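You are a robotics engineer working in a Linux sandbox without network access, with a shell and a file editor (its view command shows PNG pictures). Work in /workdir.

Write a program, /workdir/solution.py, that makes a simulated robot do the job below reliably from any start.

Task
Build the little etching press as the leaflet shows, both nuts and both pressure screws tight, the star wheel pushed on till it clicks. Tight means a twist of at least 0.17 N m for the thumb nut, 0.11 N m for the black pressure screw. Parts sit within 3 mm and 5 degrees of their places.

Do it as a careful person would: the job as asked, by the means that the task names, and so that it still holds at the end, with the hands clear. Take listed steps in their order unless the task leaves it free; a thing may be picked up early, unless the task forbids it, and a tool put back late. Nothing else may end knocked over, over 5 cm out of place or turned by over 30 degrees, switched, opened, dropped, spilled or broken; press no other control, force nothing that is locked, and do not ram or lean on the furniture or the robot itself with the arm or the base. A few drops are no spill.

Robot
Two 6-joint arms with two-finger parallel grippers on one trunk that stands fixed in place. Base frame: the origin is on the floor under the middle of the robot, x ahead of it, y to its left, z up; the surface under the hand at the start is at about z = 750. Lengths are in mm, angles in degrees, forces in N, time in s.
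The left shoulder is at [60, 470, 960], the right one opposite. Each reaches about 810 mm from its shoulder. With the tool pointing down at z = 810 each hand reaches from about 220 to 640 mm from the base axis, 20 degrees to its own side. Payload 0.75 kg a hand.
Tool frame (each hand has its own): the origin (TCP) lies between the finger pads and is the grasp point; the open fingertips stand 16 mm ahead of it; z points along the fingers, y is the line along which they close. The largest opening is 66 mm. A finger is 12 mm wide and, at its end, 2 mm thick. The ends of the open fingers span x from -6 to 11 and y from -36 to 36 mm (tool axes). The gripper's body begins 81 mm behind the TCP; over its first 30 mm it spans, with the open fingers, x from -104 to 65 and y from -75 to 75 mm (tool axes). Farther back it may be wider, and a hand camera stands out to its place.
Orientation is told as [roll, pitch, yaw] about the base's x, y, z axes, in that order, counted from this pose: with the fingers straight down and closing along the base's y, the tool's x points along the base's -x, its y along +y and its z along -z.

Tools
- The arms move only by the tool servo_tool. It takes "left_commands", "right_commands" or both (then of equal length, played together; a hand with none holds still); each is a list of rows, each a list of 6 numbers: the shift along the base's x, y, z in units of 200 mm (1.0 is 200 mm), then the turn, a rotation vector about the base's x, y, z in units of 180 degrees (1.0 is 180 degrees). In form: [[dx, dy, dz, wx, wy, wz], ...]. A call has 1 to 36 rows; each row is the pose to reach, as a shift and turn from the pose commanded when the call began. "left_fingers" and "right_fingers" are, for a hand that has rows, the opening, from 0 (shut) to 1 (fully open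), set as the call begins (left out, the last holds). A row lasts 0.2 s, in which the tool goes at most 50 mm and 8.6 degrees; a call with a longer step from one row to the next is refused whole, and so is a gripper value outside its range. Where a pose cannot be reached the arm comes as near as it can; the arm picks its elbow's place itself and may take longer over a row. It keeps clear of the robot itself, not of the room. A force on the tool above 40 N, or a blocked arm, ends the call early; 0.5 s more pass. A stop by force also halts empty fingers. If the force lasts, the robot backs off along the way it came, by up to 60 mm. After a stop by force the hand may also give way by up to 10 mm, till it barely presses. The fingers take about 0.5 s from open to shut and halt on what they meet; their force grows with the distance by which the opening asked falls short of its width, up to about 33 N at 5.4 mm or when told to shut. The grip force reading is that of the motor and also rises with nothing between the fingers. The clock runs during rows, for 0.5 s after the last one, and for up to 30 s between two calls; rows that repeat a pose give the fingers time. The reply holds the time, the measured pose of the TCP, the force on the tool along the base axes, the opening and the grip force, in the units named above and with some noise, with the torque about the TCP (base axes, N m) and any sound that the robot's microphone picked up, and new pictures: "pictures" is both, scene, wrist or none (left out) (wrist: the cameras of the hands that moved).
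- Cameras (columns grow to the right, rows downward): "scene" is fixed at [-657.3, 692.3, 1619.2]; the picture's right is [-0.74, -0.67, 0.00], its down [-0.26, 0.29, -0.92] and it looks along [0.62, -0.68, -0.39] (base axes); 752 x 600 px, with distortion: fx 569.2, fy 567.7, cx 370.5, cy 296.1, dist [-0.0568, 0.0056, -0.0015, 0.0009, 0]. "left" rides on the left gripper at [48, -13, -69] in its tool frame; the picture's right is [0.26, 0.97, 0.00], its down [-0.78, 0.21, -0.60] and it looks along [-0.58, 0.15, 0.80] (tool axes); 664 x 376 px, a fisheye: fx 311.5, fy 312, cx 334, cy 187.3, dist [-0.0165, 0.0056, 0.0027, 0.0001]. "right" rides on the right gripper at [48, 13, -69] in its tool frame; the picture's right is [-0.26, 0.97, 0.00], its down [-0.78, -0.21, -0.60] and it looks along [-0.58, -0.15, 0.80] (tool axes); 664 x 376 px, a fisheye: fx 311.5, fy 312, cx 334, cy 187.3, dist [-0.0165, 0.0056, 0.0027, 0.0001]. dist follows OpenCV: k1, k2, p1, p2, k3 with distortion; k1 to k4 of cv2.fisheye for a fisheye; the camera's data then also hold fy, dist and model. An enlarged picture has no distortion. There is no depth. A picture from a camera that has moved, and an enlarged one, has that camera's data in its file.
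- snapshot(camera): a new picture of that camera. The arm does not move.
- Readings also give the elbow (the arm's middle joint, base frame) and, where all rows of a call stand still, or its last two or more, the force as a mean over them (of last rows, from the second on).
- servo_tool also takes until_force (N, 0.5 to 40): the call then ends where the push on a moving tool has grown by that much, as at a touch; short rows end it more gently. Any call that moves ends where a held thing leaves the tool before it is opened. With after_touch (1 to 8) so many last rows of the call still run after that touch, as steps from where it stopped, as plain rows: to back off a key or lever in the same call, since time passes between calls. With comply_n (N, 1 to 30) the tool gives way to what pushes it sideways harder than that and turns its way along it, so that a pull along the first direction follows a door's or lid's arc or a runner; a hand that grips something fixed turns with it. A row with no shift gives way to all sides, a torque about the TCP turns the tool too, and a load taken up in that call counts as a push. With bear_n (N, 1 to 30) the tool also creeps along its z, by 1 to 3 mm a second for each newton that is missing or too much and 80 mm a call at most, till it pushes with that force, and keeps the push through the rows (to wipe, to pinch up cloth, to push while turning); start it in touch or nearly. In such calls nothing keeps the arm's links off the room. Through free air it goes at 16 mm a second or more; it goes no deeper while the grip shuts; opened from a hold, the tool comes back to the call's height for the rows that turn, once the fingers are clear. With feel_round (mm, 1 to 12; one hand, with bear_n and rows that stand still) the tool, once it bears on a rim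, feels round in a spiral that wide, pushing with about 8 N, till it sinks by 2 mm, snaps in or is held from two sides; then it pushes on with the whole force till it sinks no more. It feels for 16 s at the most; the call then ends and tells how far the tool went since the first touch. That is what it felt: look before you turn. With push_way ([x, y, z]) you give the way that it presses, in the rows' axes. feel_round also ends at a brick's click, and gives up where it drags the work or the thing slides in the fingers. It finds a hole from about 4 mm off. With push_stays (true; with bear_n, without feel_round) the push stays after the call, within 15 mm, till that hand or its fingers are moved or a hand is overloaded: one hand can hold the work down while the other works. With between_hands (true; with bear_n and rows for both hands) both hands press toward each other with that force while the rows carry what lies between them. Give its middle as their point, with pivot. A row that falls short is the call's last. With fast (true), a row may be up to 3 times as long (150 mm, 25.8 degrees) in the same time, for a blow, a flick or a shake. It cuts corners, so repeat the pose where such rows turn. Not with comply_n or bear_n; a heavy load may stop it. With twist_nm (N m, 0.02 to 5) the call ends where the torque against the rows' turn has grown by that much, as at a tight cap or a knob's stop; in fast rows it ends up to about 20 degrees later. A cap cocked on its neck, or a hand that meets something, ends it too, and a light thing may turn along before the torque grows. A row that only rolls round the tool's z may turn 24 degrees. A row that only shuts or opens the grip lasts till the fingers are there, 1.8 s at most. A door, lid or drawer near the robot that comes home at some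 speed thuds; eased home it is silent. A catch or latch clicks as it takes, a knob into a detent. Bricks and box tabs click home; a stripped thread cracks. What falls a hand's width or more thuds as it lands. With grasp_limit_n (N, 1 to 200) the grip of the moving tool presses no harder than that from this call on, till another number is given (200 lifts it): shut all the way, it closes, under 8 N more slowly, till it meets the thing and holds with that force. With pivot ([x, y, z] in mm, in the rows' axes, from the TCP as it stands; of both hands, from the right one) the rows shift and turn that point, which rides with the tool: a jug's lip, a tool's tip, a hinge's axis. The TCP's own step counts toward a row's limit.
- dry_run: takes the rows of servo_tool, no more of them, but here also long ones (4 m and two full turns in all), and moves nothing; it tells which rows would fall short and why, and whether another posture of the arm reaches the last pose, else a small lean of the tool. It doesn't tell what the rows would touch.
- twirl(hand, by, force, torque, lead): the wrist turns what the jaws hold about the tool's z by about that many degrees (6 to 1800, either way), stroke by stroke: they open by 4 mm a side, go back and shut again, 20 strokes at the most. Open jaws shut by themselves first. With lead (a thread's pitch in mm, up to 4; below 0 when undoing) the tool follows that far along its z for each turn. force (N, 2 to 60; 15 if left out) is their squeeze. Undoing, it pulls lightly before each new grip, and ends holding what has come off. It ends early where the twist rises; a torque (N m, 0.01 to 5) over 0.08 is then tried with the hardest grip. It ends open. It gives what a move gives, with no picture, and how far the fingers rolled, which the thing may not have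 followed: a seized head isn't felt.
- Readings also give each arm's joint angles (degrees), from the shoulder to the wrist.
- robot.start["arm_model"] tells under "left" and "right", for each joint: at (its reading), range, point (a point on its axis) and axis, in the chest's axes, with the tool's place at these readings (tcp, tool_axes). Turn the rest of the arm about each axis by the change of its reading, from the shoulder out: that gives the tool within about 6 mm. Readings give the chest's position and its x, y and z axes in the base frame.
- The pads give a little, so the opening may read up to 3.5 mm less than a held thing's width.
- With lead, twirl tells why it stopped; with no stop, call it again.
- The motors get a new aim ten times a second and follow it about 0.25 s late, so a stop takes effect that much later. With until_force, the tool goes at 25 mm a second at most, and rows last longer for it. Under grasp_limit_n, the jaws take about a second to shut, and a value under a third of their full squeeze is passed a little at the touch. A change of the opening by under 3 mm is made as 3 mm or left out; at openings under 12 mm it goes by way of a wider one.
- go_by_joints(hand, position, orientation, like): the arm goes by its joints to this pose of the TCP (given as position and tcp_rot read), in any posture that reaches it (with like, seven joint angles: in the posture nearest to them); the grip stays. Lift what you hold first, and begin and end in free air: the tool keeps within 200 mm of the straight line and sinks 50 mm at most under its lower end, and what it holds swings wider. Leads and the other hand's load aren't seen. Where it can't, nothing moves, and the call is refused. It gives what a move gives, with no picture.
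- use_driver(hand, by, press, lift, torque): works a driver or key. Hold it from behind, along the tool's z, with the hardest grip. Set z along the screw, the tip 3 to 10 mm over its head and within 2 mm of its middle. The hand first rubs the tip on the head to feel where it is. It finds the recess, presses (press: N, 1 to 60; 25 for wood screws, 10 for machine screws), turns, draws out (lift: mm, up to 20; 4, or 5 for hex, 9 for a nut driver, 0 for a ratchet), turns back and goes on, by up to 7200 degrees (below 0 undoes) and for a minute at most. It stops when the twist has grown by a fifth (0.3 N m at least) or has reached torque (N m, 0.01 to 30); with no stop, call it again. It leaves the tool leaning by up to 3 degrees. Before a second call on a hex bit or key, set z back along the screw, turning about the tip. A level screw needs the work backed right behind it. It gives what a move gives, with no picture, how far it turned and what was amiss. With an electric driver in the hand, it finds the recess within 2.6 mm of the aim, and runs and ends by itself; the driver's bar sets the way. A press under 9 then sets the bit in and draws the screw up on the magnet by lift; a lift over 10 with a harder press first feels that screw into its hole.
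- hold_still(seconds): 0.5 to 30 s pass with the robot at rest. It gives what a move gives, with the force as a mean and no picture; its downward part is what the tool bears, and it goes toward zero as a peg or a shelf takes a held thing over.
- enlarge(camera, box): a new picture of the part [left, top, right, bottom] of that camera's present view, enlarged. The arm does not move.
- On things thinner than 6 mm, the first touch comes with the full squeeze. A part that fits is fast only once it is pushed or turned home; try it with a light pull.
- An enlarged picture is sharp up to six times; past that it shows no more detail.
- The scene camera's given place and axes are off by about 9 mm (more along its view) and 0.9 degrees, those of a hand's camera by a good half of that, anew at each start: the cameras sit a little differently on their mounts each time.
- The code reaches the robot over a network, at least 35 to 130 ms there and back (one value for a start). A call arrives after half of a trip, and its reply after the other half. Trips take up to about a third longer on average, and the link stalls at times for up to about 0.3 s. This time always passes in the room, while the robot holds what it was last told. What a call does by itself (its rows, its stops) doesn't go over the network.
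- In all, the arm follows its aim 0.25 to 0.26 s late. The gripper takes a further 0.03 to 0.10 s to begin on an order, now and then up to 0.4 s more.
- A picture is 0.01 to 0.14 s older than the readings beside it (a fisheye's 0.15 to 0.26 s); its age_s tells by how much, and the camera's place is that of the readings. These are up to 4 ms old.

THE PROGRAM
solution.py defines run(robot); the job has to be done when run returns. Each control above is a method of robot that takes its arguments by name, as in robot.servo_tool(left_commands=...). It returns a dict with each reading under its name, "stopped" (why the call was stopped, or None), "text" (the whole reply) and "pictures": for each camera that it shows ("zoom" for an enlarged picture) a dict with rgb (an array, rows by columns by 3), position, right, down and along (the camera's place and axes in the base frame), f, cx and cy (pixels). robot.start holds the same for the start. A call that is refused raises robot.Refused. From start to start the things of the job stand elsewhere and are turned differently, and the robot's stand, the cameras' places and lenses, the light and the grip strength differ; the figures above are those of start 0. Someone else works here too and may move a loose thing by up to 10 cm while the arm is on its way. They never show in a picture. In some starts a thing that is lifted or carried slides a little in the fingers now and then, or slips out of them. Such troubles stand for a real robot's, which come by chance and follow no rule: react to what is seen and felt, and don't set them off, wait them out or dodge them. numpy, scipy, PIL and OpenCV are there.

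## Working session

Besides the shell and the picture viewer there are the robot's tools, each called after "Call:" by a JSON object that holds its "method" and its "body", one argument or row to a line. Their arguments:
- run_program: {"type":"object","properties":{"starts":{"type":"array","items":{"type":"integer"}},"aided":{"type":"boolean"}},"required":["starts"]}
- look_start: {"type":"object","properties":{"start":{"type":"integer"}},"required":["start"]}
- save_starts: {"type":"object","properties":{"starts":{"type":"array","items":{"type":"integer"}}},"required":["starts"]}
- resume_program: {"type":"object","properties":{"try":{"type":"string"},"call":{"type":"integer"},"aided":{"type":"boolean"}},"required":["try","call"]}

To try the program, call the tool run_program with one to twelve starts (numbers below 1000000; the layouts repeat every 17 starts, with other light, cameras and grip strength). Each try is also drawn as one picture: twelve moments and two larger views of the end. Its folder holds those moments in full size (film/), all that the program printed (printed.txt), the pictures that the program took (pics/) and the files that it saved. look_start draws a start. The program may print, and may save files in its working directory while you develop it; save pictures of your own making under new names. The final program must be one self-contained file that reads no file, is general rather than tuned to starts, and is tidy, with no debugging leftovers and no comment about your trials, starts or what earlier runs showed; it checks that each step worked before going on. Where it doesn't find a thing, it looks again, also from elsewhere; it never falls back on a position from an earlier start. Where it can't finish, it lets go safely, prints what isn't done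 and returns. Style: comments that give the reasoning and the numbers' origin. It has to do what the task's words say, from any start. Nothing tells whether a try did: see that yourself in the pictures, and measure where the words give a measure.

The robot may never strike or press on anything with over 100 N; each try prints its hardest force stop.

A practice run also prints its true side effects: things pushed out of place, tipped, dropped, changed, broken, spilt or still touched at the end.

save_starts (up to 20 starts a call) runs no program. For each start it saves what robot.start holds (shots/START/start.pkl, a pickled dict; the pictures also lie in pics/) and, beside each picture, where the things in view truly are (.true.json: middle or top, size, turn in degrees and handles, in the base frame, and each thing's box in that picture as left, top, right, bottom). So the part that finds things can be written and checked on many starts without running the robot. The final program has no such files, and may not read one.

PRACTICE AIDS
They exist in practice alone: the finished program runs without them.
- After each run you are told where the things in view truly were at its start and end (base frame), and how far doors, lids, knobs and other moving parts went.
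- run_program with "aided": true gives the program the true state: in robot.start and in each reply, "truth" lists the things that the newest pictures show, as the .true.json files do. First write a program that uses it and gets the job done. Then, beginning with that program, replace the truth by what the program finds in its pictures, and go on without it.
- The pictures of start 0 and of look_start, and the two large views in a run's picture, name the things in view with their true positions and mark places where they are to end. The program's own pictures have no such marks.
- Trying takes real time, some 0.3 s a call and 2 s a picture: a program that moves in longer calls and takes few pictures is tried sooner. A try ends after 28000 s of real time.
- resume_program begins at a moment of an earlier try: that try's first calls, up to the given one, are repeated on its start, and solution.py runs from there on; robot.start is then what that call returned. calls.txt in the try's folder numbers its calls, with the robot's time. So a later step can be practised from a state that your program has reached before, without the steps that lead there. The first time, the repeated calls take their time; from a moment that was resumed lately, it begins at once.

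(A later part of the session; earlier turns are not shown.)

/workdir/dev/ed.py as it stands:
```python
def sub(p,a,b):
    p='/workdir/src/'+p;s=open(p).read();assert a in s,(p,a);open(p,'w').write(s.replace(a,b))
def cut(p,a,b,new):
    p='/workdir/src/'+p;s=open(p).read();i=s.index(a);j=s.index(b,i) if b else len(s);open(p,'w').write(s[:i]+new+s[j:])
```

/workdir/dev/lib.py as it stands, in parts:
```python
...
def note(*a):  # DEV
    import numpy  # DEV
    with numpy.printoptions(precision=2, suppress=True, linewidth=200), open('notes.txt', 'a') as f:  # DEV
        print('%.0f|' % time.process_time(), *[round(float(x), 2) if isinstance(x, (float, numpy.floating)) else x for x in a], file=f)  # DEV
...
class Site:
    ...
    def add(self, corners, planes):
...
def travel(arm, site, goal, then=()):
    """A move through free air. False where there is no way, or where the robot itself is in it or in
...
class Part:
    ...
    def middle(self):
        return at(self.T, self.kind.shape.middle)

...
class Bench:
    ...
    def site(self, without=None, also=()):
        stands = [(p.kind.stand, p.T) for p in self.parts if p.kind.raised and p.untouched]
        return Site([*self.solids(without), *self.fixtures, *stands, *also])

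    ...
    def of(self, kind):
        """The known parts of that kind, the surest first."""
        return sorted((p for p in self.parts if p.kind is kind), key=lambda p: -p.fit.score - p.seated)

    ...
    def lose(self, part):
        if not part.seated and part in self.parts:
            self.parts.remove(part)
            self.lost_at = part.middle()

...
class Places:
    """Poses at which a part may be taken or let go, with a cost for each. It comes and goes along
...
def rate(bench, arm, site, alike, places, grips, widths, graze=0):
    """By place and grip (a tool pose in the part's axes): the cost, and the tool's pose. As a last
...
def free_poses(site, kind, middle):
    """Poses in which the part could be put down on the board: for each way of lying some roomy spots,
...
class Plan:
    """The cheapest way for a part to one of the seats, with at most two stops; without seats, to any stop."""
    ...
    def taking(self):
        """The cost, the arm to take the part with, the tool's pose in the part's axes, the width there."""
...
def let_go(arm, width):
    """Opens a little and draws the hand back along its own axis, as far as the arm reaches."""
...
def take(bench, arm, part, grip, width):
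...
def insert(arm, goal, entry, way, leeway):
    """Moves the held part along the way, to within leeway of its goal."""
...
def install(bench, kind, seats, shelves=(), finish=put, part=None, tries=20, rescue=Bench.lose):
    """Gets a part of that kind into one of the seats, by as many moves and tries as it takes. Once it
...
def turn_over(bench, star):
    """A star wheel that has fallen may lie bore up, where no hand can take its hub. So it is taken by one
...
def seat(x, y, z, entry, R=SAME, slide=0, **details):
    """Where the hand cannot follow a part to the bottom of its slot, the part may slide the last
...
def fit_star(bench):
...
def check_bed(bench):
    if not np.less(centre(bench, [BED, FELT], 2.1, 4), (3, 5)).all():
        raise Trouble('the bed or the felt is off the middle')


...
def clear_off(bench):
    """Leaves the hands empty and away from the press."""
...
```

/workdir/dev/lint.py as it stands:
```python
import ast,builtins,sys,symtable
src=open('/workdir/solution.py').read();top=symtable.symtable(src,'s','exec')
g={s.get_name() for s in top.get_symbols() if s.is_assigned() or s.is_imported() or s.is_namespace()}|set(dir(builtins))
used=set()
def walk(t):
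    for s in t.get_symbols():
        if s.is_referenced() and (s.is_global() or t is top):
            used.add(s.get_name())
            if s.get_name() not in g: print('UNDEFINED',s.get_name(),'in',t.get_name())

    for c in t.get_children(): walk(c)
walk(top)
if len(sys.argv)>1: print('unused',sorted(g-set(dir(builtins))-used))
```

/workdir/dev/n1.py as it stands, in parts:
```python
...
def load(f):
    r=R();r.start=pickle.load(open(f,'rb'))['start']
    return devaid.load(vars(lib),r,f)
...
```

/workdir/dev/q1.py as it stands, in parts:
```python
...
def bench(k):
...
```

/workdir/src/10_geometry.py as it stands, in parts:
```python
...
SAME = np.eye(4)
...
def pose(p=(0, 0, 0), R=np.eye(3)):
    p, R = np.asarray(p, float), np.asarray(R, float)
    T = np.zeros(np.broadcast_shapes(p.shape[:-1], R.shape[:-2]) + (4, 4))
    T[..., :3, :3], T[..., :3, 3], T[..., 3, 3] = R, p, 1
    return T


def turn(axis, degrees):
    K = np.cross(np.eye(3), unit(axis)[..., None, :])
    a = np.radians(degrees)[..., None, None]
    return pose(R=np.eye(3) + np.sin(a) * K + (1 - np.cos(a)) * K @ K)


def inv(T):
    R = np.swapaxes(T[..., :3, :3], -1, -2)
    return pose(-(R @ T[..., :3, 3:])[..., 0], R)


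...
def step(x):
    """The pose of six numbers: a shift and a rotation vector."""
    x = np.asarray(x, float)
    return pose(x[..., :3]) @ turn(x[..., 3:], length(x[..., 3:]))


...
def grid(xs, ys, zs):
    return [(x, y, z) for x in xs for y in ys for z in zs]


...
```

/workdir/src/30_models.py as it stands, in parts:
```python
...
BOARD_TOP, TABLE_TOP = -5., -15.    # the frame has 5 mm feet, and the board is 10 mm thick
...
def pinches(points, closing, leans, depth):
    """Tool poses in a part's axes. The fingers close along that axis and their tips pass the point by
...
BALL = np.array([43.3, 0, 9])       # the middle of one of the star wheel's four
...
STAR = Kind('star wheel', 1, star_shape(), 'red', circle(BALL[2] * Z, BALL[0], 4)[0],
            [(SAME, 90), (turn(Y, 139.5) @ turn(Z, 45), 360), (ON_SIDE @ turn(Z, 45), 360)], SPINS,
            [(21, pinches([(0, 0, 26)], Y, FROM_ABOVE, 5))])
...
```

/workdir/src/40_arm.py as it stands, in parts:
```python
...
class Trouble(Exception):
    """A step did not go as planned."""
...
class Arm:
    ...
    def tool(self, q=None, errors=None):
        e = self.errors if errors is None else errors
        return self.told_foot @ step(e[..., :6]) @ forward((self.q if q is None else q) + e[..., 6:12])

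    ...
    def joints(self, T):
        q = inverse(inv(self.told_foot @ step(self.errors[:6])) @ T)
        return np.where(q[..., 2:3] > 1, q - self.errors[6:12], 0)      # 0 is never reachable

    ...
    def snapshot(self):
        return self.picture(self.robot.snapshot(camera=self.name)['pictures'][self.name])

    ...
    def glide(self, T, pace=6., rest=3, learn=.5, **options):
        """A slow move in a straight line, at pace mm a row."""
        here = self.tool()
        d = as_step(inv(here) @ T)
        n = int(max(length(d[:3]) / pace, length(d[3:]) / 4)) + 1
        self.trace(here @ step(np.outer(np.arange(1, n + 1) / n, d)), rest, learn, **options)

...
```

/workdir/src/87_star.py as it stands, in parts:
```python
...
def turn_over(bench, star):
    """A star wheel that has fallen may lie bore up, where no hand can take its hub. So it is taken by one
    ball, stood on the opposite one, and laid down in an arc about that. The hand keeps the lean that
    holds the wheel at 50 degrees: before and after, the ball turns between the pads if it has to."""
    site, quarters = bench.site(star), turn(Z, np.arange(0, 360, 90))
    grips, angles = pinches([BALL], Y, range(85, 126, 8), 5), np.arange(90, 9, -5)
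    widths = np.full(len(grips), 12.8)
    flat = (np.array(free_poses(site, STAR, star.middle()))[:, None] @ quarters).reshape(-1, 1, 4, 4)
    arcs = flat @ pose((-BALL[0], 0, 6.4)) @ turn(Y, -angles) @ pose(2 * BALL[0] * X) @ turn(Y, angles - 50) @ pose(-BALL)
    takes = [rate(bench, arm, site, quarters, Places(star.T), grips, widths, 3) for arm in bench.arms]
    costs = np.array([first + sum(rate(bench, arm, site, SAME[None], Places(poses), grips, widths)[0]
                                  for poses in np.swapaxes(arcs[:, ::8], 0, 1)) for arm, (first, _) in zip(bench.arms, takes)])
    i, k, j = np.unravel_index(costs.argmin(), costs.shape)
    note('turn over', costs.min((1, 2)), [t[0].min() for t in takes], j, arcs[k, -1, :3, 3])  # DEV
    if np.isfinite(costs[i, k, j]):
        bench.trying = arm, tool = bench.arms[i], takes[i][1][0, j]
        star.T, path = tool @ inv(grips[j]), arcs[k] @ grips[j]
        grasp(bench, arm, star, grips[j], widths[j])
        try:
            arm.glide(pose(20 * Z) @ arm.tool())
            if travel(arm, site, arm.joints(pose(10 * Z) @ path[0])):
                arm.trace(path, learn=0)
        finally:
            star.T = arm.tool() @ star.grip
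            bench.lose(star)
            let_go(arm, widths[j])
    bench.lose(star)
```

```bash
cd /workdir/dev; cat > n12.py <<'EOF'
from n1 import *
import time
class Stop(Exception): pass
def g(*a): raise Stop
lib.grasp=g
out=[];lib.note=lambda *a: out.append(a)
rng=np.random.default_rng(1)
for run in ('050_start109','050_start118','050_start102','050_start111'):
    b=load(f'/workdir/runs/{run}/s17.pkl');b.tumbled.add(STAR)
    star=b.of(STAR)[0];star.untouched=False
    for n in range(8):
        while 1:
            xy=rng.uniform([-200,-300],[80,200])
            if not(abs(xy[0])<110 and abs(xy[1])<150): break
        yaw=rng.uniform(-180,180)
        star.T=pose((*xy,BOARD_TOP))@turn(Z,yaw)@STAR.rests[1][0]
        if star not in b.parts: b.parts.append(star)
        t=time.time();c=Plan(b,star,[seat(-49.3,0,70.2,20,turn(Y,-90),way=-X,push=20)]).taking()[0];t1=time.time()-t
        try: turn_over(b,star);r='none'
        except Stop: r='ok'
        print(run,xy,int(yaw),'plan',c,r,out[-1][1:],round(t1,1),round(time.time()-t,1))
EOF
PYTHONPATH=.:$PYTHONPATH python n12.py
```

```text
050_start109 [-56.7 175.2] -128 plan inf none (array([inf, inf]), [np.float64(2.2656992911454013), np.float64(inf)], np.int64(0), array([-119. ,  140. ,  -22.5])) 3.2 3.8
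050_start109 [-192.3   76.8] 13 plan inf ok (array([ 6., inf]), [np.float64(1.6633051204718976), np.float64(1.6785070513708809)], np.int64(5), array([-70. , 141. , -22.5])) 3.1 3.7
050_start109 [-115.1  -73.3] -131 plan inf ok (array([inf, 4.1]), [np.float64(16.87850705137088), np.float64(1.5492775144899826)], np.int64(0), array([-119. , -140. ,  -22.5])) 3.3 3.8
050_start109 [ -87.1 -198.3] -85 plan inf ok (array([inf, 4.2]), [np.float64(inf), np.float64(1.5492775144899829)], np.int64(0), array([-119. , -140. ,  -22.5])) 3.3 3.9
050_start109 [  10.1 -159.8] -5 plan inf ok (array([inf, 5.1]), [np.float64(inf), np.float64(1.5492775144899806)], np.int64(3), array([  29. , -180. ,  -22.5])) 3.3 3.9
050_start109 [ 74.6 180.8] 80 plan inf ok (array([ 6., inf]), [np.float64(3.0167251060396914), np.float64(inf)], np.int64(3), array([ 10. , 191. , -22.5])) 3.5 4.2
050_start109 [ -48.5 -161.6] -122 plan inf ok (array([inf, 4.1]), [np.float64(inf), np.float64(1.5492775144899804)], np.int64(0), array([-119. , -140. ,  -22.5])) 3.2 3.8
050_start109 [-167.6   11.7] 99 plan inf none (array([inf, inf]), [np.float64(inf), np.float64(inf)], np.int64(0), array([-119. ,  140. ,  -22.5])) 3.2 3.8
050_start118 [-28.4 158.6] -165 plan inf ok (array([5.1, inf]), [np.float64(1.655706524441287), np.float64(inf)], np.int64(4), array([-150. ,  271. ,  -22.5])) 3.1 3.7
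050_start118 [-182.5   20.7] 126 plan inf ok (array([ 4.1, 20.7]), [np.float64(1.5492775144899804), np.float64(1.5666443493694873)], np.int64(0), array([-140. ,  161. ,  -22.5])) 3.2 3.8
050_start118 [ -34. -170.] 122 plan inf ok (array([inf, 5.7]), [np.float64(inf), np.float64(1.9885529194836649)], np.int64(3), array([-161. , -140. ,  -22.5])) 3.2 3.8
050_start118 [  10.8 -226. ] 115 plan inf ok (array([inf, 5.7]), [np.float64(inf), np.float64(1.9885529194836649)], np.int64(3), array([  50. , -251. ,  -22.5])) 3.2 3.8
050_start118 [-146.3  101.2] -111 plan inf ok (array([6.9, 7. ]), [np.float64(1.5492982519615468), np.float64(2.9333203891630415)], np.int64(7), array([-140.3,  114.6,  -22.5])) 3.1 3.7
050_start118 [-177.2  127.6] 130 plan inf ok (array([ 4.1, 20.3]), [np.float64(1.5492775144899804), np.float64(1.5492775144899829)], np.int64(0), array([-140. ,  161. ,  -22.5])) 3.1 3.7
050_start118 [-123.3 -296.5] 52 plan inf ok (array([inf, 5.7]), [np.float64(inf), np.float64(1.5492775144899806)], np.int64(3), array([-161. , -140. ,  -22.5])) 3.1 3.6
050_start118 [-121.1 -192.4] 50 plan inf ok (array([4.9, 6.1]), [np.float64(2.5219535745634523), np.float64(1.5492775144899804)], np.int64(0), array([-140. ,  161. ,  -22.5])) 3.0 3.5
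050_start102 [ 25.4 181.8] -125 plan inf ok (array([4.6, inf]), [np.float64(1.891522891225751), np.float64(inf)], np.int64(4), array([-150. ,  271. ,  -22.5])) 3.1 3.7
050_start102 [-193.1   36.7] 150 plan inf ok (array([4.1, inf]), [np.float64(1.5641879015351543), np.float64(inf)], np.int64(0), array([-150. ,  161. ,  -22.5])) 3.3 3.9
050_start102 [ -15.1 -177.2] 96 plan inf ok (array([inf, 5.7]), [np.float64(inf), np.float64(1.6634447054444645)], np.int64(3), array([-140. , -161. ,  -22.5])) 3.4 4.1
050_start102 [-140.7  115.6] -157 plan inf ok (array([5.1, 4.1]), [np.float64(2.1992691522704773), np.float64(1.8098021676791736)], np.int64(0), array([-161. ,  140. ,  -22.5])) 3.5 4.1
050_start102 [  31.1 -217.7] -44 plan inf ok (array([inf, 5.7]), [np.float64(inf), np.float64(1.5492775144899806)], np.int64(3), array([  50. , -241. ,  -22.5])) 3.4 4.0
050_start102 [-111.3   45.7] -115 plan inf ok (array([4.8, 4.3]), [np.float64(1.5492775144899806), np.float64(1.5492775144899806)], np.int64(2), array([-140. , -161. ,  -22.5])) 3.4 4.1
050_start102 [ -89.  -297.1] -85 plan inf ok (array([inf, 5.1]), [np.float64(inf), np.float64(1.814213998057704)], np.int64(3), array([-140. , -161. ,  -22.5])) 3.2 3.9
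050_start102 [ -82.1 -247. ] 47 plan inf ok (array([inf,  6.]), [np.float64(inf), np.float64(1.5492775144899804)], np.int64(5), array([  40. , -181. ,  -22.5])) 3.3 3.8
050_start111 [ -47.8 -201.9] 178 plan inf ok (array([inf, 5.2]), [np.float64(inf), np.float64(1.6785070513708802)], np.int64(4), array([-150. , -261. ,  -22.5])) 3.0 3.6
050_start111 [-131.9 -171.6] -153 plan inf ok (array([inf, 4.1]), [np.float64(4.58469763760873), np.float64(1.5492775144899826)], np.int64(0), array([-140. , -161. ,  -22.5])) 3.1 3.7
050_start111 [-127.8   81.6] 71 plan inf ok (array([4.5, inf]), [np.float64(3.1825545408364886), np.float64(inf)], np.int64(0), array([-119. ,  140. ,  -22.5])) 3.3 3.9
050_start111 [-164.  -111.9] -28 plan inf ok (array([inf,  6.]), [np.float64(inf), np.float64(1.952921278440484)], np.int64(4), array([-150. , -261. ,  -22.5])) 3.2 3.7
050_start111 [-169.3 -198.4] -77 plan inf none (array([inf, inf]), [np.float64(7.225461503754641), np.float64(3.9492775144899803)], np.int64(0), array([-119. , -140. ,  -22.5])) 3.1 3.7
050_start111 [-112.  -143.5] 27 plan inf none (array([inf, inf]), [np.float64(2.2646897198400198), np.float64(1.5492775144899806)], np.int64(0), array([-119. , -140. ,  -22.5])) 3.2 3.8
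050_start111 [-32.8 158.8] 68 plan inf ok (array([5.7, inf]), [np.float64(1.8098021676791738), np.float64(inf)], np.int64(3), array([-140. , -119. ,  -22.5])) 3.3 3.9
050_start111 [ -59.9 -261.5] -4 plan inf ok (array([inf, 4.9]), [np.float64(inf), np.float64(1.5492775144899804)], np.int64(0), array([-140. , -161. ,  -22.5])) 3.2 3.8
```

```bash
cd /workdir/dev; cat > /tmp/e.py <<'EOF'
from ed import *
sub('87_star.py','''    site, quarters = bench.site(star), turn(Z, np.arange(0, 360, 90))
    grips, angles = pinches([BALL], Y, range(85, 126, 8), 5), np.arange(90, 9, -5)
''','''    site, quarters, angles = bench.site(star), turn(Z, np.arange(0, 360, 90)), np.arange(90, 9, -5)
    skews = step(np.c_[np.zeros((9, 3)), grid([-25, 0, 25], [0], [-25, 0, 25])])
    grips = np.vstack(pose(BALL) @ skews[:, None] @ pinches([(0, 0, 0)], Y, range(85, 126, 10), 5))
''')
EOF
PYTHONPATH=. python /tmp/e.py && python build.py lib && PYTHONPATH=.:$PYTHONPATH python n12.py | sed 's/np.float64//g' | cut -c1-170
```

```text
050_start109 [-56.7 175.2] -128 plan inf ok (array([5.3, inf]), [(0.23460916061607778), (4.709734113624554)], np.int64(5), array([-70. , 151. , -22.5])) 3.2 6.2
050_start109 [-192.3   76.8] 13 plan inf ok (array([ 3.1, 52.3]), [(0.23460916061607734), (0.4558449719371189)], np.int64(80), array([-119. ,  140. ,  -22.5])) 3.1 6.2
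050_start109 [-115.1  -73.3] -131 plan inf ok (array([inf, 4.1]), [(0.3814005827524054), (0.2654756209263114)], np.int64(40), array([-119. , -140. ,  -22.5])) 3.2 6.4
050_start109 [ -87.1 -198.3] -85 plan inf ok (array([inf, 3.4]), [(inf), (0.23460916061607734)], np.int64(82), array([-139. , -340. ,  -22.5])) 3.2 6.3
050_start109 [  10.1 -159.8] -5 plan inf ok (array([inf, 4.5]), [(inf), (0.23460916061607778)], np.int64(10), array([-150. , -219. ,  -22.5])) 3.1 6.1
050_start109 [ 74.6 180.8] 80 plan inf ok (array([3.1, inf]), [(0.23460916061607734), (inf)], np.int64(80), array([-119. ,  140. ,  -22.5])) 3.1 6.1
050_start109 [ -48.5 -161.6] -122 plan inf ok (array([inf, 3.5]), [(3.189416164520925), (0.23460916061607717)], np.int64(82), array([  50. , -271. ,  -22.5])) 3.1 6.2
050_start109 [-167.6   11.7] 99 plan inf ok (array([3.3, inf]), [(0.23460916061607778), (2.781400582752405)], np.int64(2), array([-150. ,  271. ,  -22.5])) 3.1 6.2
050_start118 [-28.4 158.6] -165 plan inf ok (array([3.3, inf]), [(0.23460916061607778), (inf)], np.int64(0), array([-140. ,  161. ,  -22.5])) 3.0 6.1
050_start118 [-182.5   20.7] 126 plan inf ok (array([3.3, 6.7]), [(0.23460916061607734), (0.23882430628405987)], np.int64(2), array([-150. ,  271. ,  -22.5])) 3.1 6.2
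050_start118 [ -34. -170.] 122 plan inf ok (array([inf, 3.1]), [(inf), (0.23460916061607734)], np.int64(80), array([-140. , -119. ,  -22.5])) 3.1 6.1
050_start118 [  10.8 -226. ] 115 plan inf ok (array([inf, 3.1]), [(inf), (0.23460916061607734)], np.int64(80), array([-140. , -119. ,  -22.5])) 3.3 6.5
050_start118 [-146.3  101.2] -111 plan inf ok (array([3.1, 3.6]), [(0.23460916061607778), (0.3775011691936121)], np.int64(0), array([-140. ,  161. ,  -22.5])) 3.4 6.8
050_start118 [-177.2  127.6] 130 plan inf ok (array([ 4.1, 22. ]), [(0.26547562092631116), (0.7696236152264504)], np.int64(2), array([-150. ,  271. ,  -22.5])) 3.5 6.7
050_start118 [-123.3 -296.5] 52 plan inf ok (array([inf, 3.6]), [(inf), (0.23460916061607734)], np.int64(82), array([-150. , -219. ,  -22.5])) 3.0 6.0
050_start118 [-121.1 -192.4] 50 plan inf ok (array([4.9, 6.1]), [(1.2683638823885783), (0.23460916061607734)], np.int64(40), array([-140. ,  161. ,  -22.5])) 3.1 6.4
050_start102 [ 25.4 181.8] -125 plan inf ok (array([4.5, 4.6]), [(0.26547562092631116), (2.446654652866509)], np.int64(12), array([-140. ,  161. ,  -22.5])) 3.5 6.7
050_start102 [-193.1   36.7] 150 plan inf ok (array([ 4.1, 18.5]), [(0.23460916061607734), (0.23460916061607734)], np.int64(40), array([-150. ,  161. ,  -22.5])) 3.2 6.7
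050_start102 [ -15.1 -177.2] 96 plan inf ok (array([inf, 4.5]), [(inf), (0.23460916061607734)], np.int64(72), array([-140. , -161. ,  -22.5])) 3.5 6.7
050_start102 [-140.7  115.6] -157 plan inf ok (array([3.3, 4.1]), [(0.23460916061607778), (0.23460916061607778)], np.int64(2), array([-150. ,  271. ,  -22.5])) 3.4 6.5
050_start102 [  31.1 -217.7] -44 plan inf ok (array([inf, 4.4]), [(inf), (0.234609160616078)], np.int64(10), array([-140. , -119. ,  -22.5])) 3.2 6.4
050_start102 [-111.3   45.7] -115 plan inf ok (array([6.1, 4.3]), [(0.7696236152264493), (0.26547562092631116)], np.int64(42), array([-140. , -161. ,  -22.5])) 3.3 6.5
050_start102 [ -89.  -297.1] -85 plan inf ok (array([inf, 3.1]), [(inf), (0.23460916061607734)], np.int64(0), array([  50. , -251. ,  -22.5])) 3.3 6.5
050_start102 [ -82.1 -247. ] 47 plan inf ok (array([inf, 4.4]), [(inf), (0.23460916061607734)], np.int64(70), array([-155.4, -129.7,  -22.5])) 3.3 6.6
050_start111 [ -47.8 -201.9] 178 plan inf ok (array([3.1, 3.2]), [(0.26803562826705357), (0.23460916061607734)], np.int64(0), array([-140. ,  161. ,  -22.5])) 3.3 6.5
050_start111 [-131.9 -171.6] -153 plan inf ok (array([7.6, 4.1]), [(0.234609160616078), (0.234609160616078)], np.int64(40), array([-140. , -161. ,  -22.5])) 3.2 6.4
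050_start111 [-127.8   81.6] 71 plan inf ok (array([3.3, inf]), [(0.23460916061607734), (inf)], np.int64(82), array([-129. ,  250. ,  -22.5])) 3.2 6.5
050_start111 [-164.  -111.9] -28 plan inf ok (array([inf, 3.1]), [(0.960036415398643), (0.234609160616078)], np.int64(0), array([-129. , -240. ,  -22.5])) 3.4 6.7
050_start111 [-169.3 -198.4] -77 plan inf ok (array([inf, 3.1]), [(7.225461503754641), (0.23460916061607717)], np.int64(80), array([-140. , -161. ,  -22.5])) 3.4 6.8
050_start111 [-112.  -143.5] 27 plan inf ok (array([ inf, 11.6]), [(0.26547562092631155), (0.7696236152264493)], np.int64(47), array([  50. , -361. ,  -22.5])) 3.3 6.4
050_start111 [-32.8 158.8] 68 plan inf ok (array([3.1, inf]), [(0.23460916061607734), (inf)], np.int64(80), array([-119. ,  140. ,  -22.5])) 3.3 6.5
050_start111 [ -59.9 -261.5] -4 plan inf ok (array([inf, 4.5]), [(1.7340091272170477), (0.23460916061607778)], np.int64(12), array([  29. , -230. ,  -22.5])) 3.3 6.5
```

```bash
cd /workdir/dev; cat > /tmp/e.py <<'EOF'
from ed import *
cut('87_star.py','''    site, quarters, angles = bench''','''    note('turn over''','''    site, quarters, angles = bench.site(star), turn(Z, np.arange(0, 360, 90)), np.arange(90, 9, -5)
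    skews = step(np.c_[np.zeros((9, 3)), grid([-25, 0, 25], [0], [-25, 0, 25])])
    grips = np.vstack(pose(BALL) @ skews[:, None] @ pinches([(0, 0, 0)], Y, range(85, 126, 10), 5))
    widths = np.full(len(grips), 12.8)
    flat = (np.array(free_poses(site, STAR, star.middle()))[:, None] @ quarters).reshape(-1, 1, 4, 4)
    arcs = flat @ pose((-BALL[0], 0, 6.4)) @ turn(Y, -angles) @ pose(2 * BALL[0] * X) @ turn(Y, angles - 50) @ pose(-BALL)
    takes = [rate(bench, arm, site, quarters, Places(star.T), grips, widths, 3) for arm in bench.arms]
    lays = [[rate(bench, arm, site, SAME[None], Places(arcs[:, n]), grips, widths)[0] for n in (0, 8, 16)] for arm in bench.arms]
    costs = np.array([take[0] for take in takes]) + np.sum(lays, 1) + 40 * (1 - abs(grips[:, 1, 1]))       # least skew first
    i, k, j = np.unravel_index(costs.argmin(), costs.shape)
''')
EOF
PYTHONPATH=. python /tmp/e.py; cat > x_star3.py <<'EOF'
def run(robot):
    import sys;sys.path.insert(0,'/workdir/dev');import devaid
    b=devaid.load(globals(),robot,'/workdir/runs/050_start118/s17.pkl')
    def st(tag):
        r=robot.snapshot(camera='scene');T=r.get('truth') or []
        T=T.get('things',T) if isinstance(T,dict) else T
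        note('WATCH',tag,[(x['name'][:9],x['centre'],x.get('tilt')) for x in T if 'star' in x['name'] or 'long' in x['name'] or 'crossh' in x['name']])
    def drop(bench,arm,places,goal,entry):
        part=arm.held
        T=pose((-60,-190,-32))@goal
        travel(arm,bench.site(part),arm.joints(pose(40*Z)@T@inv(part.grip)))
        arm.glide(pose(14*Z)@T@inv(part.grip))
        part.T=arm.tool()@part.grip
        let_go(arm,36);bench.lose(part);bench.tumbled.add(STAR);st('dropped')
        return True
    install(b,STAR,[seat(-49.3,0,70.2,20,turn(Y,-90),way=-X,push=20)],finish=drop)
    G=globals();real=G['rock'];n=[0]
    def weak(arm,goal,way,force,degrees):
        n[0]+=1
        if n[0]==1 and force>10: raise Trouble('test')
        real(arm,goal,way,force,degrees);st('rocked')
    G['rock']=weak
    to=G['turn_over']
    def to2(*a):
        to(*a);st('turned')
    G['turn_over']=to2
    fit_star(b);st('end');check_bed(b);clear_off(b)
EOF
python build.py x_star3.py && python lint.py
```

```text
(no output)
```

Call:
{"method": "resume_program", "body": {
  "try": "050_start118",
  "call": 1646,
  "aided": true
}}

```text
start 118: the program ran to its end; ended at 2818 s after 187 calls; force stops 0; side effects: none; picture: runs/053_start118/film.png
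truly, at the start (base frame, mm): short bearing block middle [346.0, 129.0, 766.0], turned 123.0 degrees; tall bearing block middle [428.0, -400.0, 773.0], turned -147.0 degrees; guide roller middle [480.0, 290.0, 775.0], turned -90.0 degrees; short bearing block middle [361.0, 351.0, 766.0], turned -114.0 degrees; tall bearing block middle [347.0, -415.0, 772.0], turned 87.0 degrees; guide roller middle [480.0, 355.0, 775.0], turned -90.0 degrees; lower roller middle [485.0, 200.0, 782.0], turned -90.0 degrees; long-shafted roller middle [485.0, -200.0, 782.0], turned -90.0 degrees; little press bed middle [610.0, 280.0, 773.0], turned -90.0 degrees; felt pad middle [385.0, 0.0, 772.0], turned -90.0 degrees; crosshead middle [500.0, -295.0, 773.0], turned -90.0 degrees; thumb nut middle [374.0, -272.0, 767.0], turned -117.0 degrees; thumb nut middle [613.0, -430.0, 759.0], turned 102.0 degrees; black pressure screw middle [345.0, -316.0, 774.0], turned 83.0 degrees; black pressure screw middle [576.0, -362.0, 774.0], turned 32.0 degrees; little star wheel middle [666.0, -335.0, 778.0], turned 89.0 degrees
truly, at the end (base frame, mm): tall bearing block middle [597.0, 2.0, 852.0], turned 90.0 degrees; guide roller middle [559.0, 73.0, 799.0], turned -90.0 degrees; short bearing block middle [520.0, 1.0, 782.0], turned 90.0 degrees; tall bearing block middle [519.0, 2.0, 852.0], turned -90.0 degrees; guide roller middle [559.0, -71.0, 799.0], turned -90.0 degrees; lower roller middle [560.0, 1.0, 792.0], turned 90.0 degrees; long-shafted roller middle [549.0, 2.0, 835.0], turned -90.0 degrees; little press bed middle [558.0, 3.0, 811.0], turned -89.0 degrees; felt pad middle [559.0, 0.0, 818.0], turned -89.0 degrees; crosshead middle [558.0, 1.0, 873.0], turned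 -90.0 degrees; thumb nut middle [597.0, -19.0, 884.0], turned -103.0 degrees; thumb nut middle [519.0, 22.0, 884.0], turned -153.0 degrees; black pressure screw middle [597.0, 1.0, 891.0], turned 170.0 degrees; black pressure screw middle [519.0, 1.0, 891.0], turned -179.0 degrees; little star wheel middle [490.0, 1.0, 835.0], turned 90.0 degrees; blue t-shirt middle [542.0, 791.0, 760.0], its own corners (two of the hem, then the upper outer ends) [[342.0, 942.0, 752.0], [365.0, 630.0, 752.0], [654.0, 579.0, 754.0], [639.0, 964.0, 751.0]], the middle of its top edge [650.0, 792.0, 752.0], 56% lying open
```

```bash
cd /workdir; grep -v "pic \| in " runs/053_start118/notes.txt | cut -c1-230 | sed -n '12,90p'
```

```text
2| put [27.2] True [-46.99   1.25  70.2 ] lean 60.07
3|   inspect star wheel 3 0.76 333 slid [-0.04 -0.05 -0.03  0.25 -0.34  0.24] w 19.5 at [-98.69   1.15  72.17] TRUE [-99   1  72] yaw -90.0 tilt 90
3|   track [0.82, 0.82] 633 [ 2.85  2.12  0.26 -0.    0.02 -0.01] TRUE [ 3  2 60] yaw -90.0 tilt 0
3| WATCH dropped [('long-shaf', [548.0, 2.0, 835.0], 90), ('crosshead', [557.0, 1.0, 873.0], 0), ('little st', [403.0, -149.0, 780.0], 140)]
4| identify [-152.84 -150.83    5.  ] [('star ', (0.68, 199)), ('press', None)]
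4|   adopt star wheel [-151.67 -148.71   14.37] 0.68 199 []
5| identify [ -7.03 -97.29   5.  ] [('star ', None), ('press', None)]
9| plan star wheel [-151.67 -148.71   14.37] take [inf inf] finish [26.86 27.44] direct [inf inf] best [inf inf]
12| turn over [ inf 4.08] [np.float64(3.265330313535555), np.float64(0.2421189827915195)] 40 [-161.05 -140.    -22.52]
12|   locate star wheel [0.74, 0.81, 0.8, 0.81, 0.81] 0.63 366 moved [ 0.33  0.31 -0.92 -0.23 -0.69  0.04] at [-151.73 -148.33   15.3 ] TRUE [-152 -149   15] yaw -164.0 tilt 140
12|   near 20 [-0.89 -0.52 -0.63 -0.02 -0.05 -0.25]
12|   locate star wheel [0.79, 0.79, 0.79, 0.79, 0.79] 0.64 383 moved [-0.11 -0.22 -0.02 -0.02 -0.01 -0.07] at [-151.59 -148.18   15.17] TRUE [-152 -149   15] yaw -164.0 tilt 140
12|   near 7 [ 1.27 -0.66 -1.95  0.13 -0.07 -0.07]
12|   at [ 0.08 -0.02 -0.17  0.17 -0.07 -0.16]
12|   shut 11.4 12.8 32.6 [ 0.05 -0.42 -0.07  0.25 -0.12 -0.12]
13| WATCH turned [('long-shaf', [548.0, 2.0, 835.0], 90), ('crosshead', [557.0, 1.0, 873.0], 0), ('little st', [413.0, -144.0, 778.0], 0)]
13| TROUBLE no grip gets the star wheel to its seat
14| identify [-142.87 -150.04    5.  ] [('star ', (0.68, 158)), ('press', None)]
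14|   adopt star wheel [-141.68 -143.91   13.27] 0.68 158 []
15| identify [-10.9  -98.23   5.  ] [('star ', None), ('press', None)]
16| plan star wheel [-141.68 -143.91   13.27] take [0.86 0.  ] finish [26.86 27.44] direct [28.33 27.99] best [28.33 27.99]
16| take right star wheel lean 29.69 t 2590.8
16|   locate star wheel [0.78, 0.79, 0.78, 0.79, 0.79] 0.66 464 moved [-0.28  0.58  0.    0.07  0.33  0.08] at [-141.87 -143.35   13.26] TRUE [-142 -144   13] yaw -89.0 tilt 0
16|   near 20 [ 0.56 -1.07 -1.22  0.11  0.27  0.03]
16|   locate star wheel [0.02, 0.02, 0.02, 0.02, 0.02] 0.01 389 moved [-0.03  0.77  0.49 -0.29  0.27 -1.11] at [-141.82 -142.49   13.75] TRUE [-159 -226   13] yaw -78.0 tilt 0
17|   locate star wheel [0.02, 0.02, 0.02, 0.02, 0.02] 0.01 388 moved [-0.46  0.37  1.04 -0.67 -0.11 -1.48] at [-142.36 -142.78   14.3 ] TRUE [-159 -226   13] yaw -78.0 tilt 0
18|   locate star wheel [0.02, 0.02, 0.02, 0.02, 0.02] 0.02 394 moved [ 1.21 -0.01 -0.26  0.44 -0.34  0.7 ] at [-140.76 -143.49   13.  ] TRUE [-159 -226   13] yaw -78.0 tilt 0
18|   locate star wheel [0.02, 0.02, 0.02, 0.02, 0.02] 0.01 425 moved [ 0.72 -0.1  -0.18 -0.44 -0.33 -0.74] at [-141.25 -143.31   13.08] TRUE [-159 -226   13] yaw -78.0 tilt 0
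18| TROUBLE the star wheel is not where it was
20| identify [-159.7  -233.19    5.  ] [('star ', None), ('press', None)]
21| identify [ 84.76 118.45   5.  ] [('star ', None), ('press', None)]
22| identify [-158.49 -232.81    5.  ] [('star ', (0.68, 214)), ('press', None)]
22|   adopt star wheel [-158.53 -226.89   13.28] 0.68 214 []
23| identify [-34.31 -97.33   5.  ] [('star ', None), ('press', None)]
23| plan star wheel [-158.53 -226.89   13.28] take [inf  0.] finish [26.86 27.44] direct [  inf 27.99] best [  inf 27.99]
23| take right star wheel lean 29.81 t 2618.2
24|   locate star wheel [0.79, 0.79, 0.79, 0.79, 0.79] 0.69 438 moved [ 0.18  0.39  0.22  0.04 -0.08  0.09] at [-158.45 -226.49   13.5 ] TRUE [-159 -226   13] yaw -78.0 tilt 0
24|   near 20 [ 0.3   0.91 -1.11 -0.14 -0.09 -0.06]
24|   locate star wheel [0.73, 0.73, 0.73, 0.73, 0.73] 0.56 397 moved [-0.08 -0.   -0.36  0.05  0.04  0.03] at [-158.51 -226.52   13.14] TRUE [-159 -226   13] yaw -78.0 tilt 0
24|   near 7 [-1.21  0.51 -0.59 -0.16  0.2   0.21]
24|   at [-0.48 -0.19 -0.92 -0.12  0.28 -0.02]
24|   shut 19.5 21.0 33.9 [-0.4  -0.69 -0.64  0.08  0.19 -0.03]
24|   lifted 26.0 [0.37 1.15 2.17]
24|   inspect star wheel 3 0.74 303 slid [ 0.29 -1.03 -0.67 -0.1   0.23  0.42] w 19.5 at [-159.74 -228.16   37.25] TRUE [-160 -228   37] yaw -79.0 tilt 0
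24| put [27.4] True [-46.45   2.13  70.2 ] lean 59.96
25|   inspect star wheel 3 0.8 310 slid [-0.07 -0.03 -0.07  0.06  0.15  0.11] w 19.5 at [-98.78   0.09  71.92] TRUE [-99   0  71] yaw 91.0 tilt 89
25|   track [0.82, 0.82] 614 [ 2.65  2.11  0.26 -0.01  0.03  0.03] TRUE [ 3  2 60] yaw -90.0 tilt 0
25|   inspect star wheel 3 0.82 308 slid [ 0.07  0.1  -0.15  0.   -0.12  0.01] w 19.5 at [-66.27   1.46  70.46] TRUE [-67   1  70] yaw 91.0 tilt 90
25| hold 30 0.83 36.06
25| TROUBLE test
26|   locate star wheel [0.78, 0.78, 0.78, 0.78, 0.78] 0.73 422 moved [-0.06 -0.39 -0.56  0.46  0.92  0.21] at [-65.7    1.52  69.88] TRUE [-66   1  69] yaw 89.0 tilt 91
27|   locate star wheel [0.72, 0.73, 0.73, 0.73, 0.73] 0.6 454 moved [ 0.33  0.34  0.3  -0.46  0.12 -0.16] at [-66.     0.96  70.11] TRUE [-66   1  69] yaw 89.0 tilt 91
27|   near 20 [ 1.46 -0.02 -1.28  0.08 -0.05 -0.09]
27|   locate star wheel [0.71, 0.71, 0.71, 0.71, 0.71] 0.58 431 moved [ 0.03 -0.38 -0.12  0.17 -0.11  0.27] at [-65.88   1.18  69.74] TRUE [-66   1  69] yaw 89.0 tilt 91
27|   near 7 [-0.2  -0.31 -0.86  0.17  0.3   0.09]
27|   at [-0.35 -0.86 -0.31 -0.01  0.27 -0.1 ]
27|   shut 19.5 21.0 33.0 [-0.17 -0.43 -0.18 -0.15  0.2  -0.2 ]
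27| hold 35 0.83 33.85
28|     rocked [24.   -9.99  0.  ] 2 -4.04 snap 19.5 [-21.4  10.6  -0.7]
28| WATCH rocked [('long-shaf', [550.0, 2.0, 835.0], 91), ('crosshead', [558.0, 1.0, 873.0], 0), ('little st', [491.0, 1.0, 834.0], 91)]
28|   locate star wheel [0.5, 0.71, 0.71, 0.71, 0.71] 0.59 431 moved [ 0.44  0.25 -1.97 -0.51 -0.16 -1.72] at [-63.9    0.66  69.93] TRUE [-64   1  70] yaw 90.0 tilt 90
28| WATCH end [('long-shaf', [550.0, 2.0, 835.0], 90), ('crosshead', [558.0, 1.0, 873.0], 0), ('little st', [491.0, 1.0, 835.0], 90)]
28|   track [0.71, 0.71] 746 [ 3.45  1.31 -0.07  0.09 -0.22  0.27] TRUE [ 3  2 60] yaw -90.0 tilt 0
29|   locate bed [0.76, 0.47, 0.67, 0.68, 0.81] 0.75 196 moved [ 0.5   0.42  0.   -0.01 -0.02 -0.66] at [ 4.27  2.17 46.4 ] TRUE [ 4  3 46] yaw -90.0 tilt 0
29|   gauge bed 0.82 0.85 -0.59
29|   track [0.71, 0.71] 756 [ 3.42  1.34 -0.04  0.1  -0.23  0.26] TRUE [ 3  2 60] yaw -90.0 tilt 0
30|   locate felt [0.59, 0.65, 0.65, 0.61, 0.97] 0.95 2 moved [ 0.51  3.81  0.    0.    0.   -0.17] at [ 4.08  3.21 52.9 ] TRUE [ 5  0 53] yaw -90.0 tilt 0
30|   track [0.85, 0.85] 816 [ 3.17  1.91  0.06 -0.   -0.09  0.14] TRUE [ 3  2 60] yaw -90.0 tilt 0
31|   locate felt [0.4, 0.25, 0.12, 0.11, 0.8] 0.72 329 moved [ 1.48 -0.2   0.03 -0.01  0.01 -0.25] at [ 4.82 -0.22 52.93] TRUE [ 5  0 53] yaw -90.0 tilt 0
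31|   gauge felt 1.65 -2.13 -0.2
32|   locate bed [0.57, 0.3, 0.23, 0.22, 0.9] 0.87 280 moved [-0.13  0.03 -0.    0.01  0.    0.32] at [ 3.86  2.79 46.4 ] TRUE [ 4  3 46] yaw -90.0 tilt 0
32|   near 20 [-0.38  0.36 -0.32 -0.04 -0.04 -0.1 ]
33|   locate bed [0.45, 0.19, 0.18, 0.17, 0.88] 0.81 273 moved [-0.25  0.07  0.1  -0.    0.    0.18] at [ 3.61  2.86 46.5 ] TRUE [ 4  3 46] yaw -90.0 tilt 0
33|   near 7 [-0.39  0.08 -1.52 -0.03  0.16  0.09]
33|   at [-0.29  0.93 -1.28 -0.4   0.23  0.02]
33|   shut 57.6 58.0 33.3 [-0.24  0.84 -1.14 -0.43  0.23  0.12]
33|   track [0.72, 0.72] 356 [ 3.2   1.7  -0.08  0.01  0.05  0.1 ] TRUE none
33|   locate bed [0.45, 0.18, 0.16, 0.14, 0.89] 0.85 277 moved [-0.31  0.42  0.22 -0.02  0.    0.7 ] at [ 3.25  3.26 46.62] TRUE [ 3  3 46] yaw -89.0 tilt 0
33|   gauge bed 0.05 1.56 0.6
```

```bash
cd /workdir; for d in runs/048_start* runs/050_start*; do echo "$d $(grep 'gauge bed' $d/notes.txt | tail -1 | cut -d' ' -f5-) | $(grep 'gauge felt' $d/notes.txt | tail -1| cut -d' ' -f5-) | $(grep centred $d/notes.txt | sed 's/.*centred//; s/[][]//g' | tr -d "'" | tr '\n' ';')"; done; grep -n "gauge\|centred\|SAVED" runs/050_start118/notes.txt | cut -c1-100 | tail -42
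```

```text
runs/048_start100 bed 0.41 -1.59 0.23 | felt 0.19 1.16 0.19 |  bed 1 1.07 0.17; bed 1 1.18 0.37; felt 0 1.47 0.07; bed, felt 0 1.55 0.12; bed, felt 1 1.42 0.19; bed, felt 0 1.64 0.23;
runs/048_start101 bed -1.11 -0.13 -2.09 | felt 0.88 -0.15 1.11 |  bed 1 0.87 0.59; bed 0 1.06 0.9; felt 2 1.22 0.29; bed, felt 3 1.77 2.46; bed, felt 1 0.5 2.45; bed, felt 0 1.12 2.09;
runs/048_start86 bed -0.19 1.09 0.34 | felt -0.37 0.52 -0.31 |  bed 2 0.96 0.16; bed 0 1.17 0.27; felt 0 0.75 0.32; bed, felt 0 1.11 0.34;
runs/048_start87 bed 2.76 -0.3 -0.49 | felt -1.94 -0.55 -0.71 |  bed 2 0.54 0.35; bed 1 0.53 0.17; felt 0 0.32 0.08; bed, felt 0 0.54 0.14; bed, felt 0 1.7 0.53; bed, felt 0 2.78 0.71;
runs/048_start88 bed -0.02 -0.09 0.13 | felt 1.26 0.41 0.23 |  bed 2 0.72 0.07; bed 1 0.47 0.15; felt 0 0.56 0.49; bed, felt 0 0.83 0.59; bed, felt 0 1.67 0.46; bed, felt 0 1.32 0.23;
runs/048_start89 bed -0.15 -0.34 0.22 | felt 0.84 0.36 0.06 |  bed 1 0.68 0.08; bed 1 0.61 0.09; felt 1 0.74 0.22; bed, felt 0 0.83 0.16; bed, felt 0 1.86 0.08; bed, felt 0 0.92 0.22;
runs/048_start90 bed -0.4 -0.25 0.29 | felt 0.78 -0.82 0.25 |  bed 2 1.18 0.18; bed 0 0.74 0.18; felt 2 0.83 0.56; bed, felt 0 0.8 0.61; bed, felt 0 1.31 1.02; bed, felt 0 1.13 0.29;
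runs/048_start92  |  | 
runs/048_start94 bed -0.67 -0.32 -0.23 | felt 0.81 -1.03 0.45 |  bed 1 0.65 0.28; bed 0 0.78 0.26; felt 1 1.45 0.35; bed, felt 0 1.31 0.45;
runs/048_start95 bed 0.59 0.11 0.27 | felt -0.58 -0.91 -0.37 |  bed 2 0.85 0.15; bed 0 0.57 0.19; felt 0 1.07 0.39; bed, felt 0 1.08 0.37;
runs/048_start98 bed 1.11 0.89 0.71 | felt 1.31 0.29 0.03 |  bed 1 0.37 0.36; bed 0 0.77 0.63; felt 0 0.84 0.41; bed, felt 0 0.82 0.67; bed, felt 0 1.42 0.71;
runs/048_start99 bed 0.12 -1.95 0.82 | felt 0.65 0.11 -0.24 |  bed 1 0.94 0.9; bed 0 0.63 1.0; felt 2 0.86 0.06; bed, felt 0 1.74 0.9; bed, felt 0 1.42 0.74; bed, felt 0 1.95 0.82;
runs/050_start102 bed 1.21 0.96 -0.79 | felt 1.21 0.7 -0.77 |  bed 3 1.18 0.67; bed 0 0.83 0.14; felt 2 1.36 0.46; bed, felt 0 1.25 0.58; bed, felt 4 1.94 0.92; bed, felt 0 1.55 0.79;
runs/050_start103 bed 0.28 0.13 0.29 | felt 1.01 -0.07 0.51 |  bed 1 0.96 0.27; bed 0 1.02 0.25; felt 1 0.66 0.24; bed, felt 0 0.68 0.23; bed, felt 0 1.1 0.4; bed, felt 0 1.01 0.51;
runs/050_start107 bed 0.78 -0.56 0.43 | felt 0.85 -1.31 -0.68 |  bed 1 1.03 0.78; bed 0 0.77 0.71; felt 0 0.38 0.2; bed, felt 0 0.9 0.81; bed, felt 1 1.54 0.51; bed, felt 1 1.57 0.68;
runs/050_start108 bed -0.63 0.41 0.64 | felt 1.21 1.16 -0.56 |  bed 2 0.87 0.4; bed 0 1.12 0.59; felt 1 0.51 0.03; bed, felt 0 1.11 0.57; bed, felt 0 1.4 0.49; bed, felt 0 1.68 0.64;
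runs/050_start109 bed 1.57 -0.5 0.24 | felt 0.98 -1.3 -0.83 |  bed 1 0.62 1.12; bed 0 0.32 1.13; felt 0 0.87 0.12; bed, felt 0 0.88 1.14; bed, felt 1 1.65 0.83;
runs/050_start110 bed -1.46 0.57 -0.52 | felt 0.91 -0.65 -0.27 |  bed 1 0.34 0.68; bed 0 0.22 0.68; felt 1 1.07 0.67; bed, felt 0 1.02 0.72; bed, felt 0 1.26 0.88; bed, felt 1 1.56 0.52;
runs/050_start111 bed -0.3 -0.24 -0.05 | felt 1.79 1.05 1.06 |  bed 1 0.82 0.13; bed 0 0.68 0.93; felt 0 0.46 0.21; bed, felt 0 0.68 0.89; bed, felt 2 0.87 1.1; bed, felt 0 2.07 1.06;
runs/050_start112 bed 1.7 -1.54 1.43 | felt 1.87 -0.63 1.37 |  bed 1 1.07 0.42; bed 0 0.35 1.16; felt 0 0.7 0.34; bed, felt 0 0.59 1.16; bed, felt 1 1.71 0.3; bed, felt 2 2.3 1.43;
runs/050_start113 bed -0.59 -0.31 -0.12 | felt 1.74 0.07 -0.16 |  bed 3 1.35 0.03; bed 0 1.15 0.06; felt 0 0.47 0.14; bed, felt 0 0.64 0.66; bed, felt 0 0.93 0.22; bed, felt 0 1.74 0.16;
runs/050_start114 bed 1.17 -1.43 0.69 | felt 0.95 -0.73 0.51 |  bed 3 1.35 0.03; bed 0 1.43 0.2; felt 0 0.5 0.08; bed, felt 0 1.32 0.11; bed, felt 1 1.64 0.32; bed, felt 1 1.85 0.69;
runs/050_start115 bed 1.62 -0.11 0.21 | felt -0.88 0.97 -0.03 |  bed 1 0.83 0.22; bed 0 1.19 0.21; felt 0 0.79 0.19; bed, felt 0 1.19 0.29; bed, felt 0 1.96 0.41; bed, felt 0 1.63 0.21;
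runs/050_start118 bed 0.32 0.43 0.07 | felt 0.17 -1.93 0.05 |  bed 1 0.78 0.37; bed 0 1.08 0.41; felt 1 0.82 0.4; bed, felt 0 1.16 0.46; bed, felt 1 1.94 0.07;
111:86| SAVED 0 185 [('long-shafted roller', [-70, -200, 17], 0.75), ('lower roller', [-71, 199, 16]
137:91| SAVED securing the screws 1 209 t 163.1 289.7 MB 226
170:97| SAVED far short block 2 236 t 163.1 332.8 MB 226
202:100| SAVED near short block 3 265 t 379.7 339.4 MB 226
236:102| SAVED lower roller 4 294 t 424.1 339.4 MB 226
294:106| SAVED right guide roller 5 347 t 465.5 504.1 MB 226
327:108| SAVED left guide roller 6 377 t 545.8 512.7 MB 226
365:113|   gauge bed -0.77 45.9 -0.08
387:115|   gauge bed 0.72 0.3 -0.37
388:115|   centred ['bed'] 1 0.78 0.37
389:115| SAVED bed 7 429 t 619.0 512.7 MB 226
430:118|   gauge bed 0.47 0.97 -0.41
431:118|   centred ['bed'] 0 1.08 0.41
436:119|   gauge felt 0.75 -1.56 0.15
450:122|   gauge felt 0.37 -0.73 -0.4
451:122|   centred ['felt'] 1 0.82 0.4
456:122|   gauge bed 0.66 0.95 -0.46
461:123|   gauge felt 0.33 -0.83 -0.45
462:123|   centred ['bed', 'felt'] 0 1.16 0.46
463:123| SAVED felt 8 485 t 625.9 688.6 MB 226
498:126| SAVED long-shafted roller 9 515 t 625.9 731.3 MB 226
530:131| SAVED far tall block 10 541 t 625.9 773.6 MB 226
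561:135| SAVED near tall block 11 567 t 625.9 812.2 MB 226
594:137| SAVED crosshead 12 594 t 625.9 849.6 MB 226
836:150| SAVED far thumb nut 13 852 t 625.9 1253.0 MB 226
1027:164| SAVED near thumb nut 14 1057 t 1612.2 1305.5 MB 226
1032:165|   gauge bed 1.95 1.82 -0.54
1037:166|   gauge felt 2.93 -0.78 -0.26
1056:168|   gauge bed 0.32 0.43 0.07
1061:169|   gauge felt 0.17 -1.93 0.05
1062:169|   centred ['bed', 'felt'] 1 1.94 0.07
1063:169| SAVED look at bed and felt 15 1083 t 1642.5 1305.5 MB 226
1402:189| SAVED far pressure screw 16 1450 t 1650.3 2152.5 MB 226
1588:201| SAVED near pressure screw 17 1647 t 1650.3 2501.6 MB 226
```

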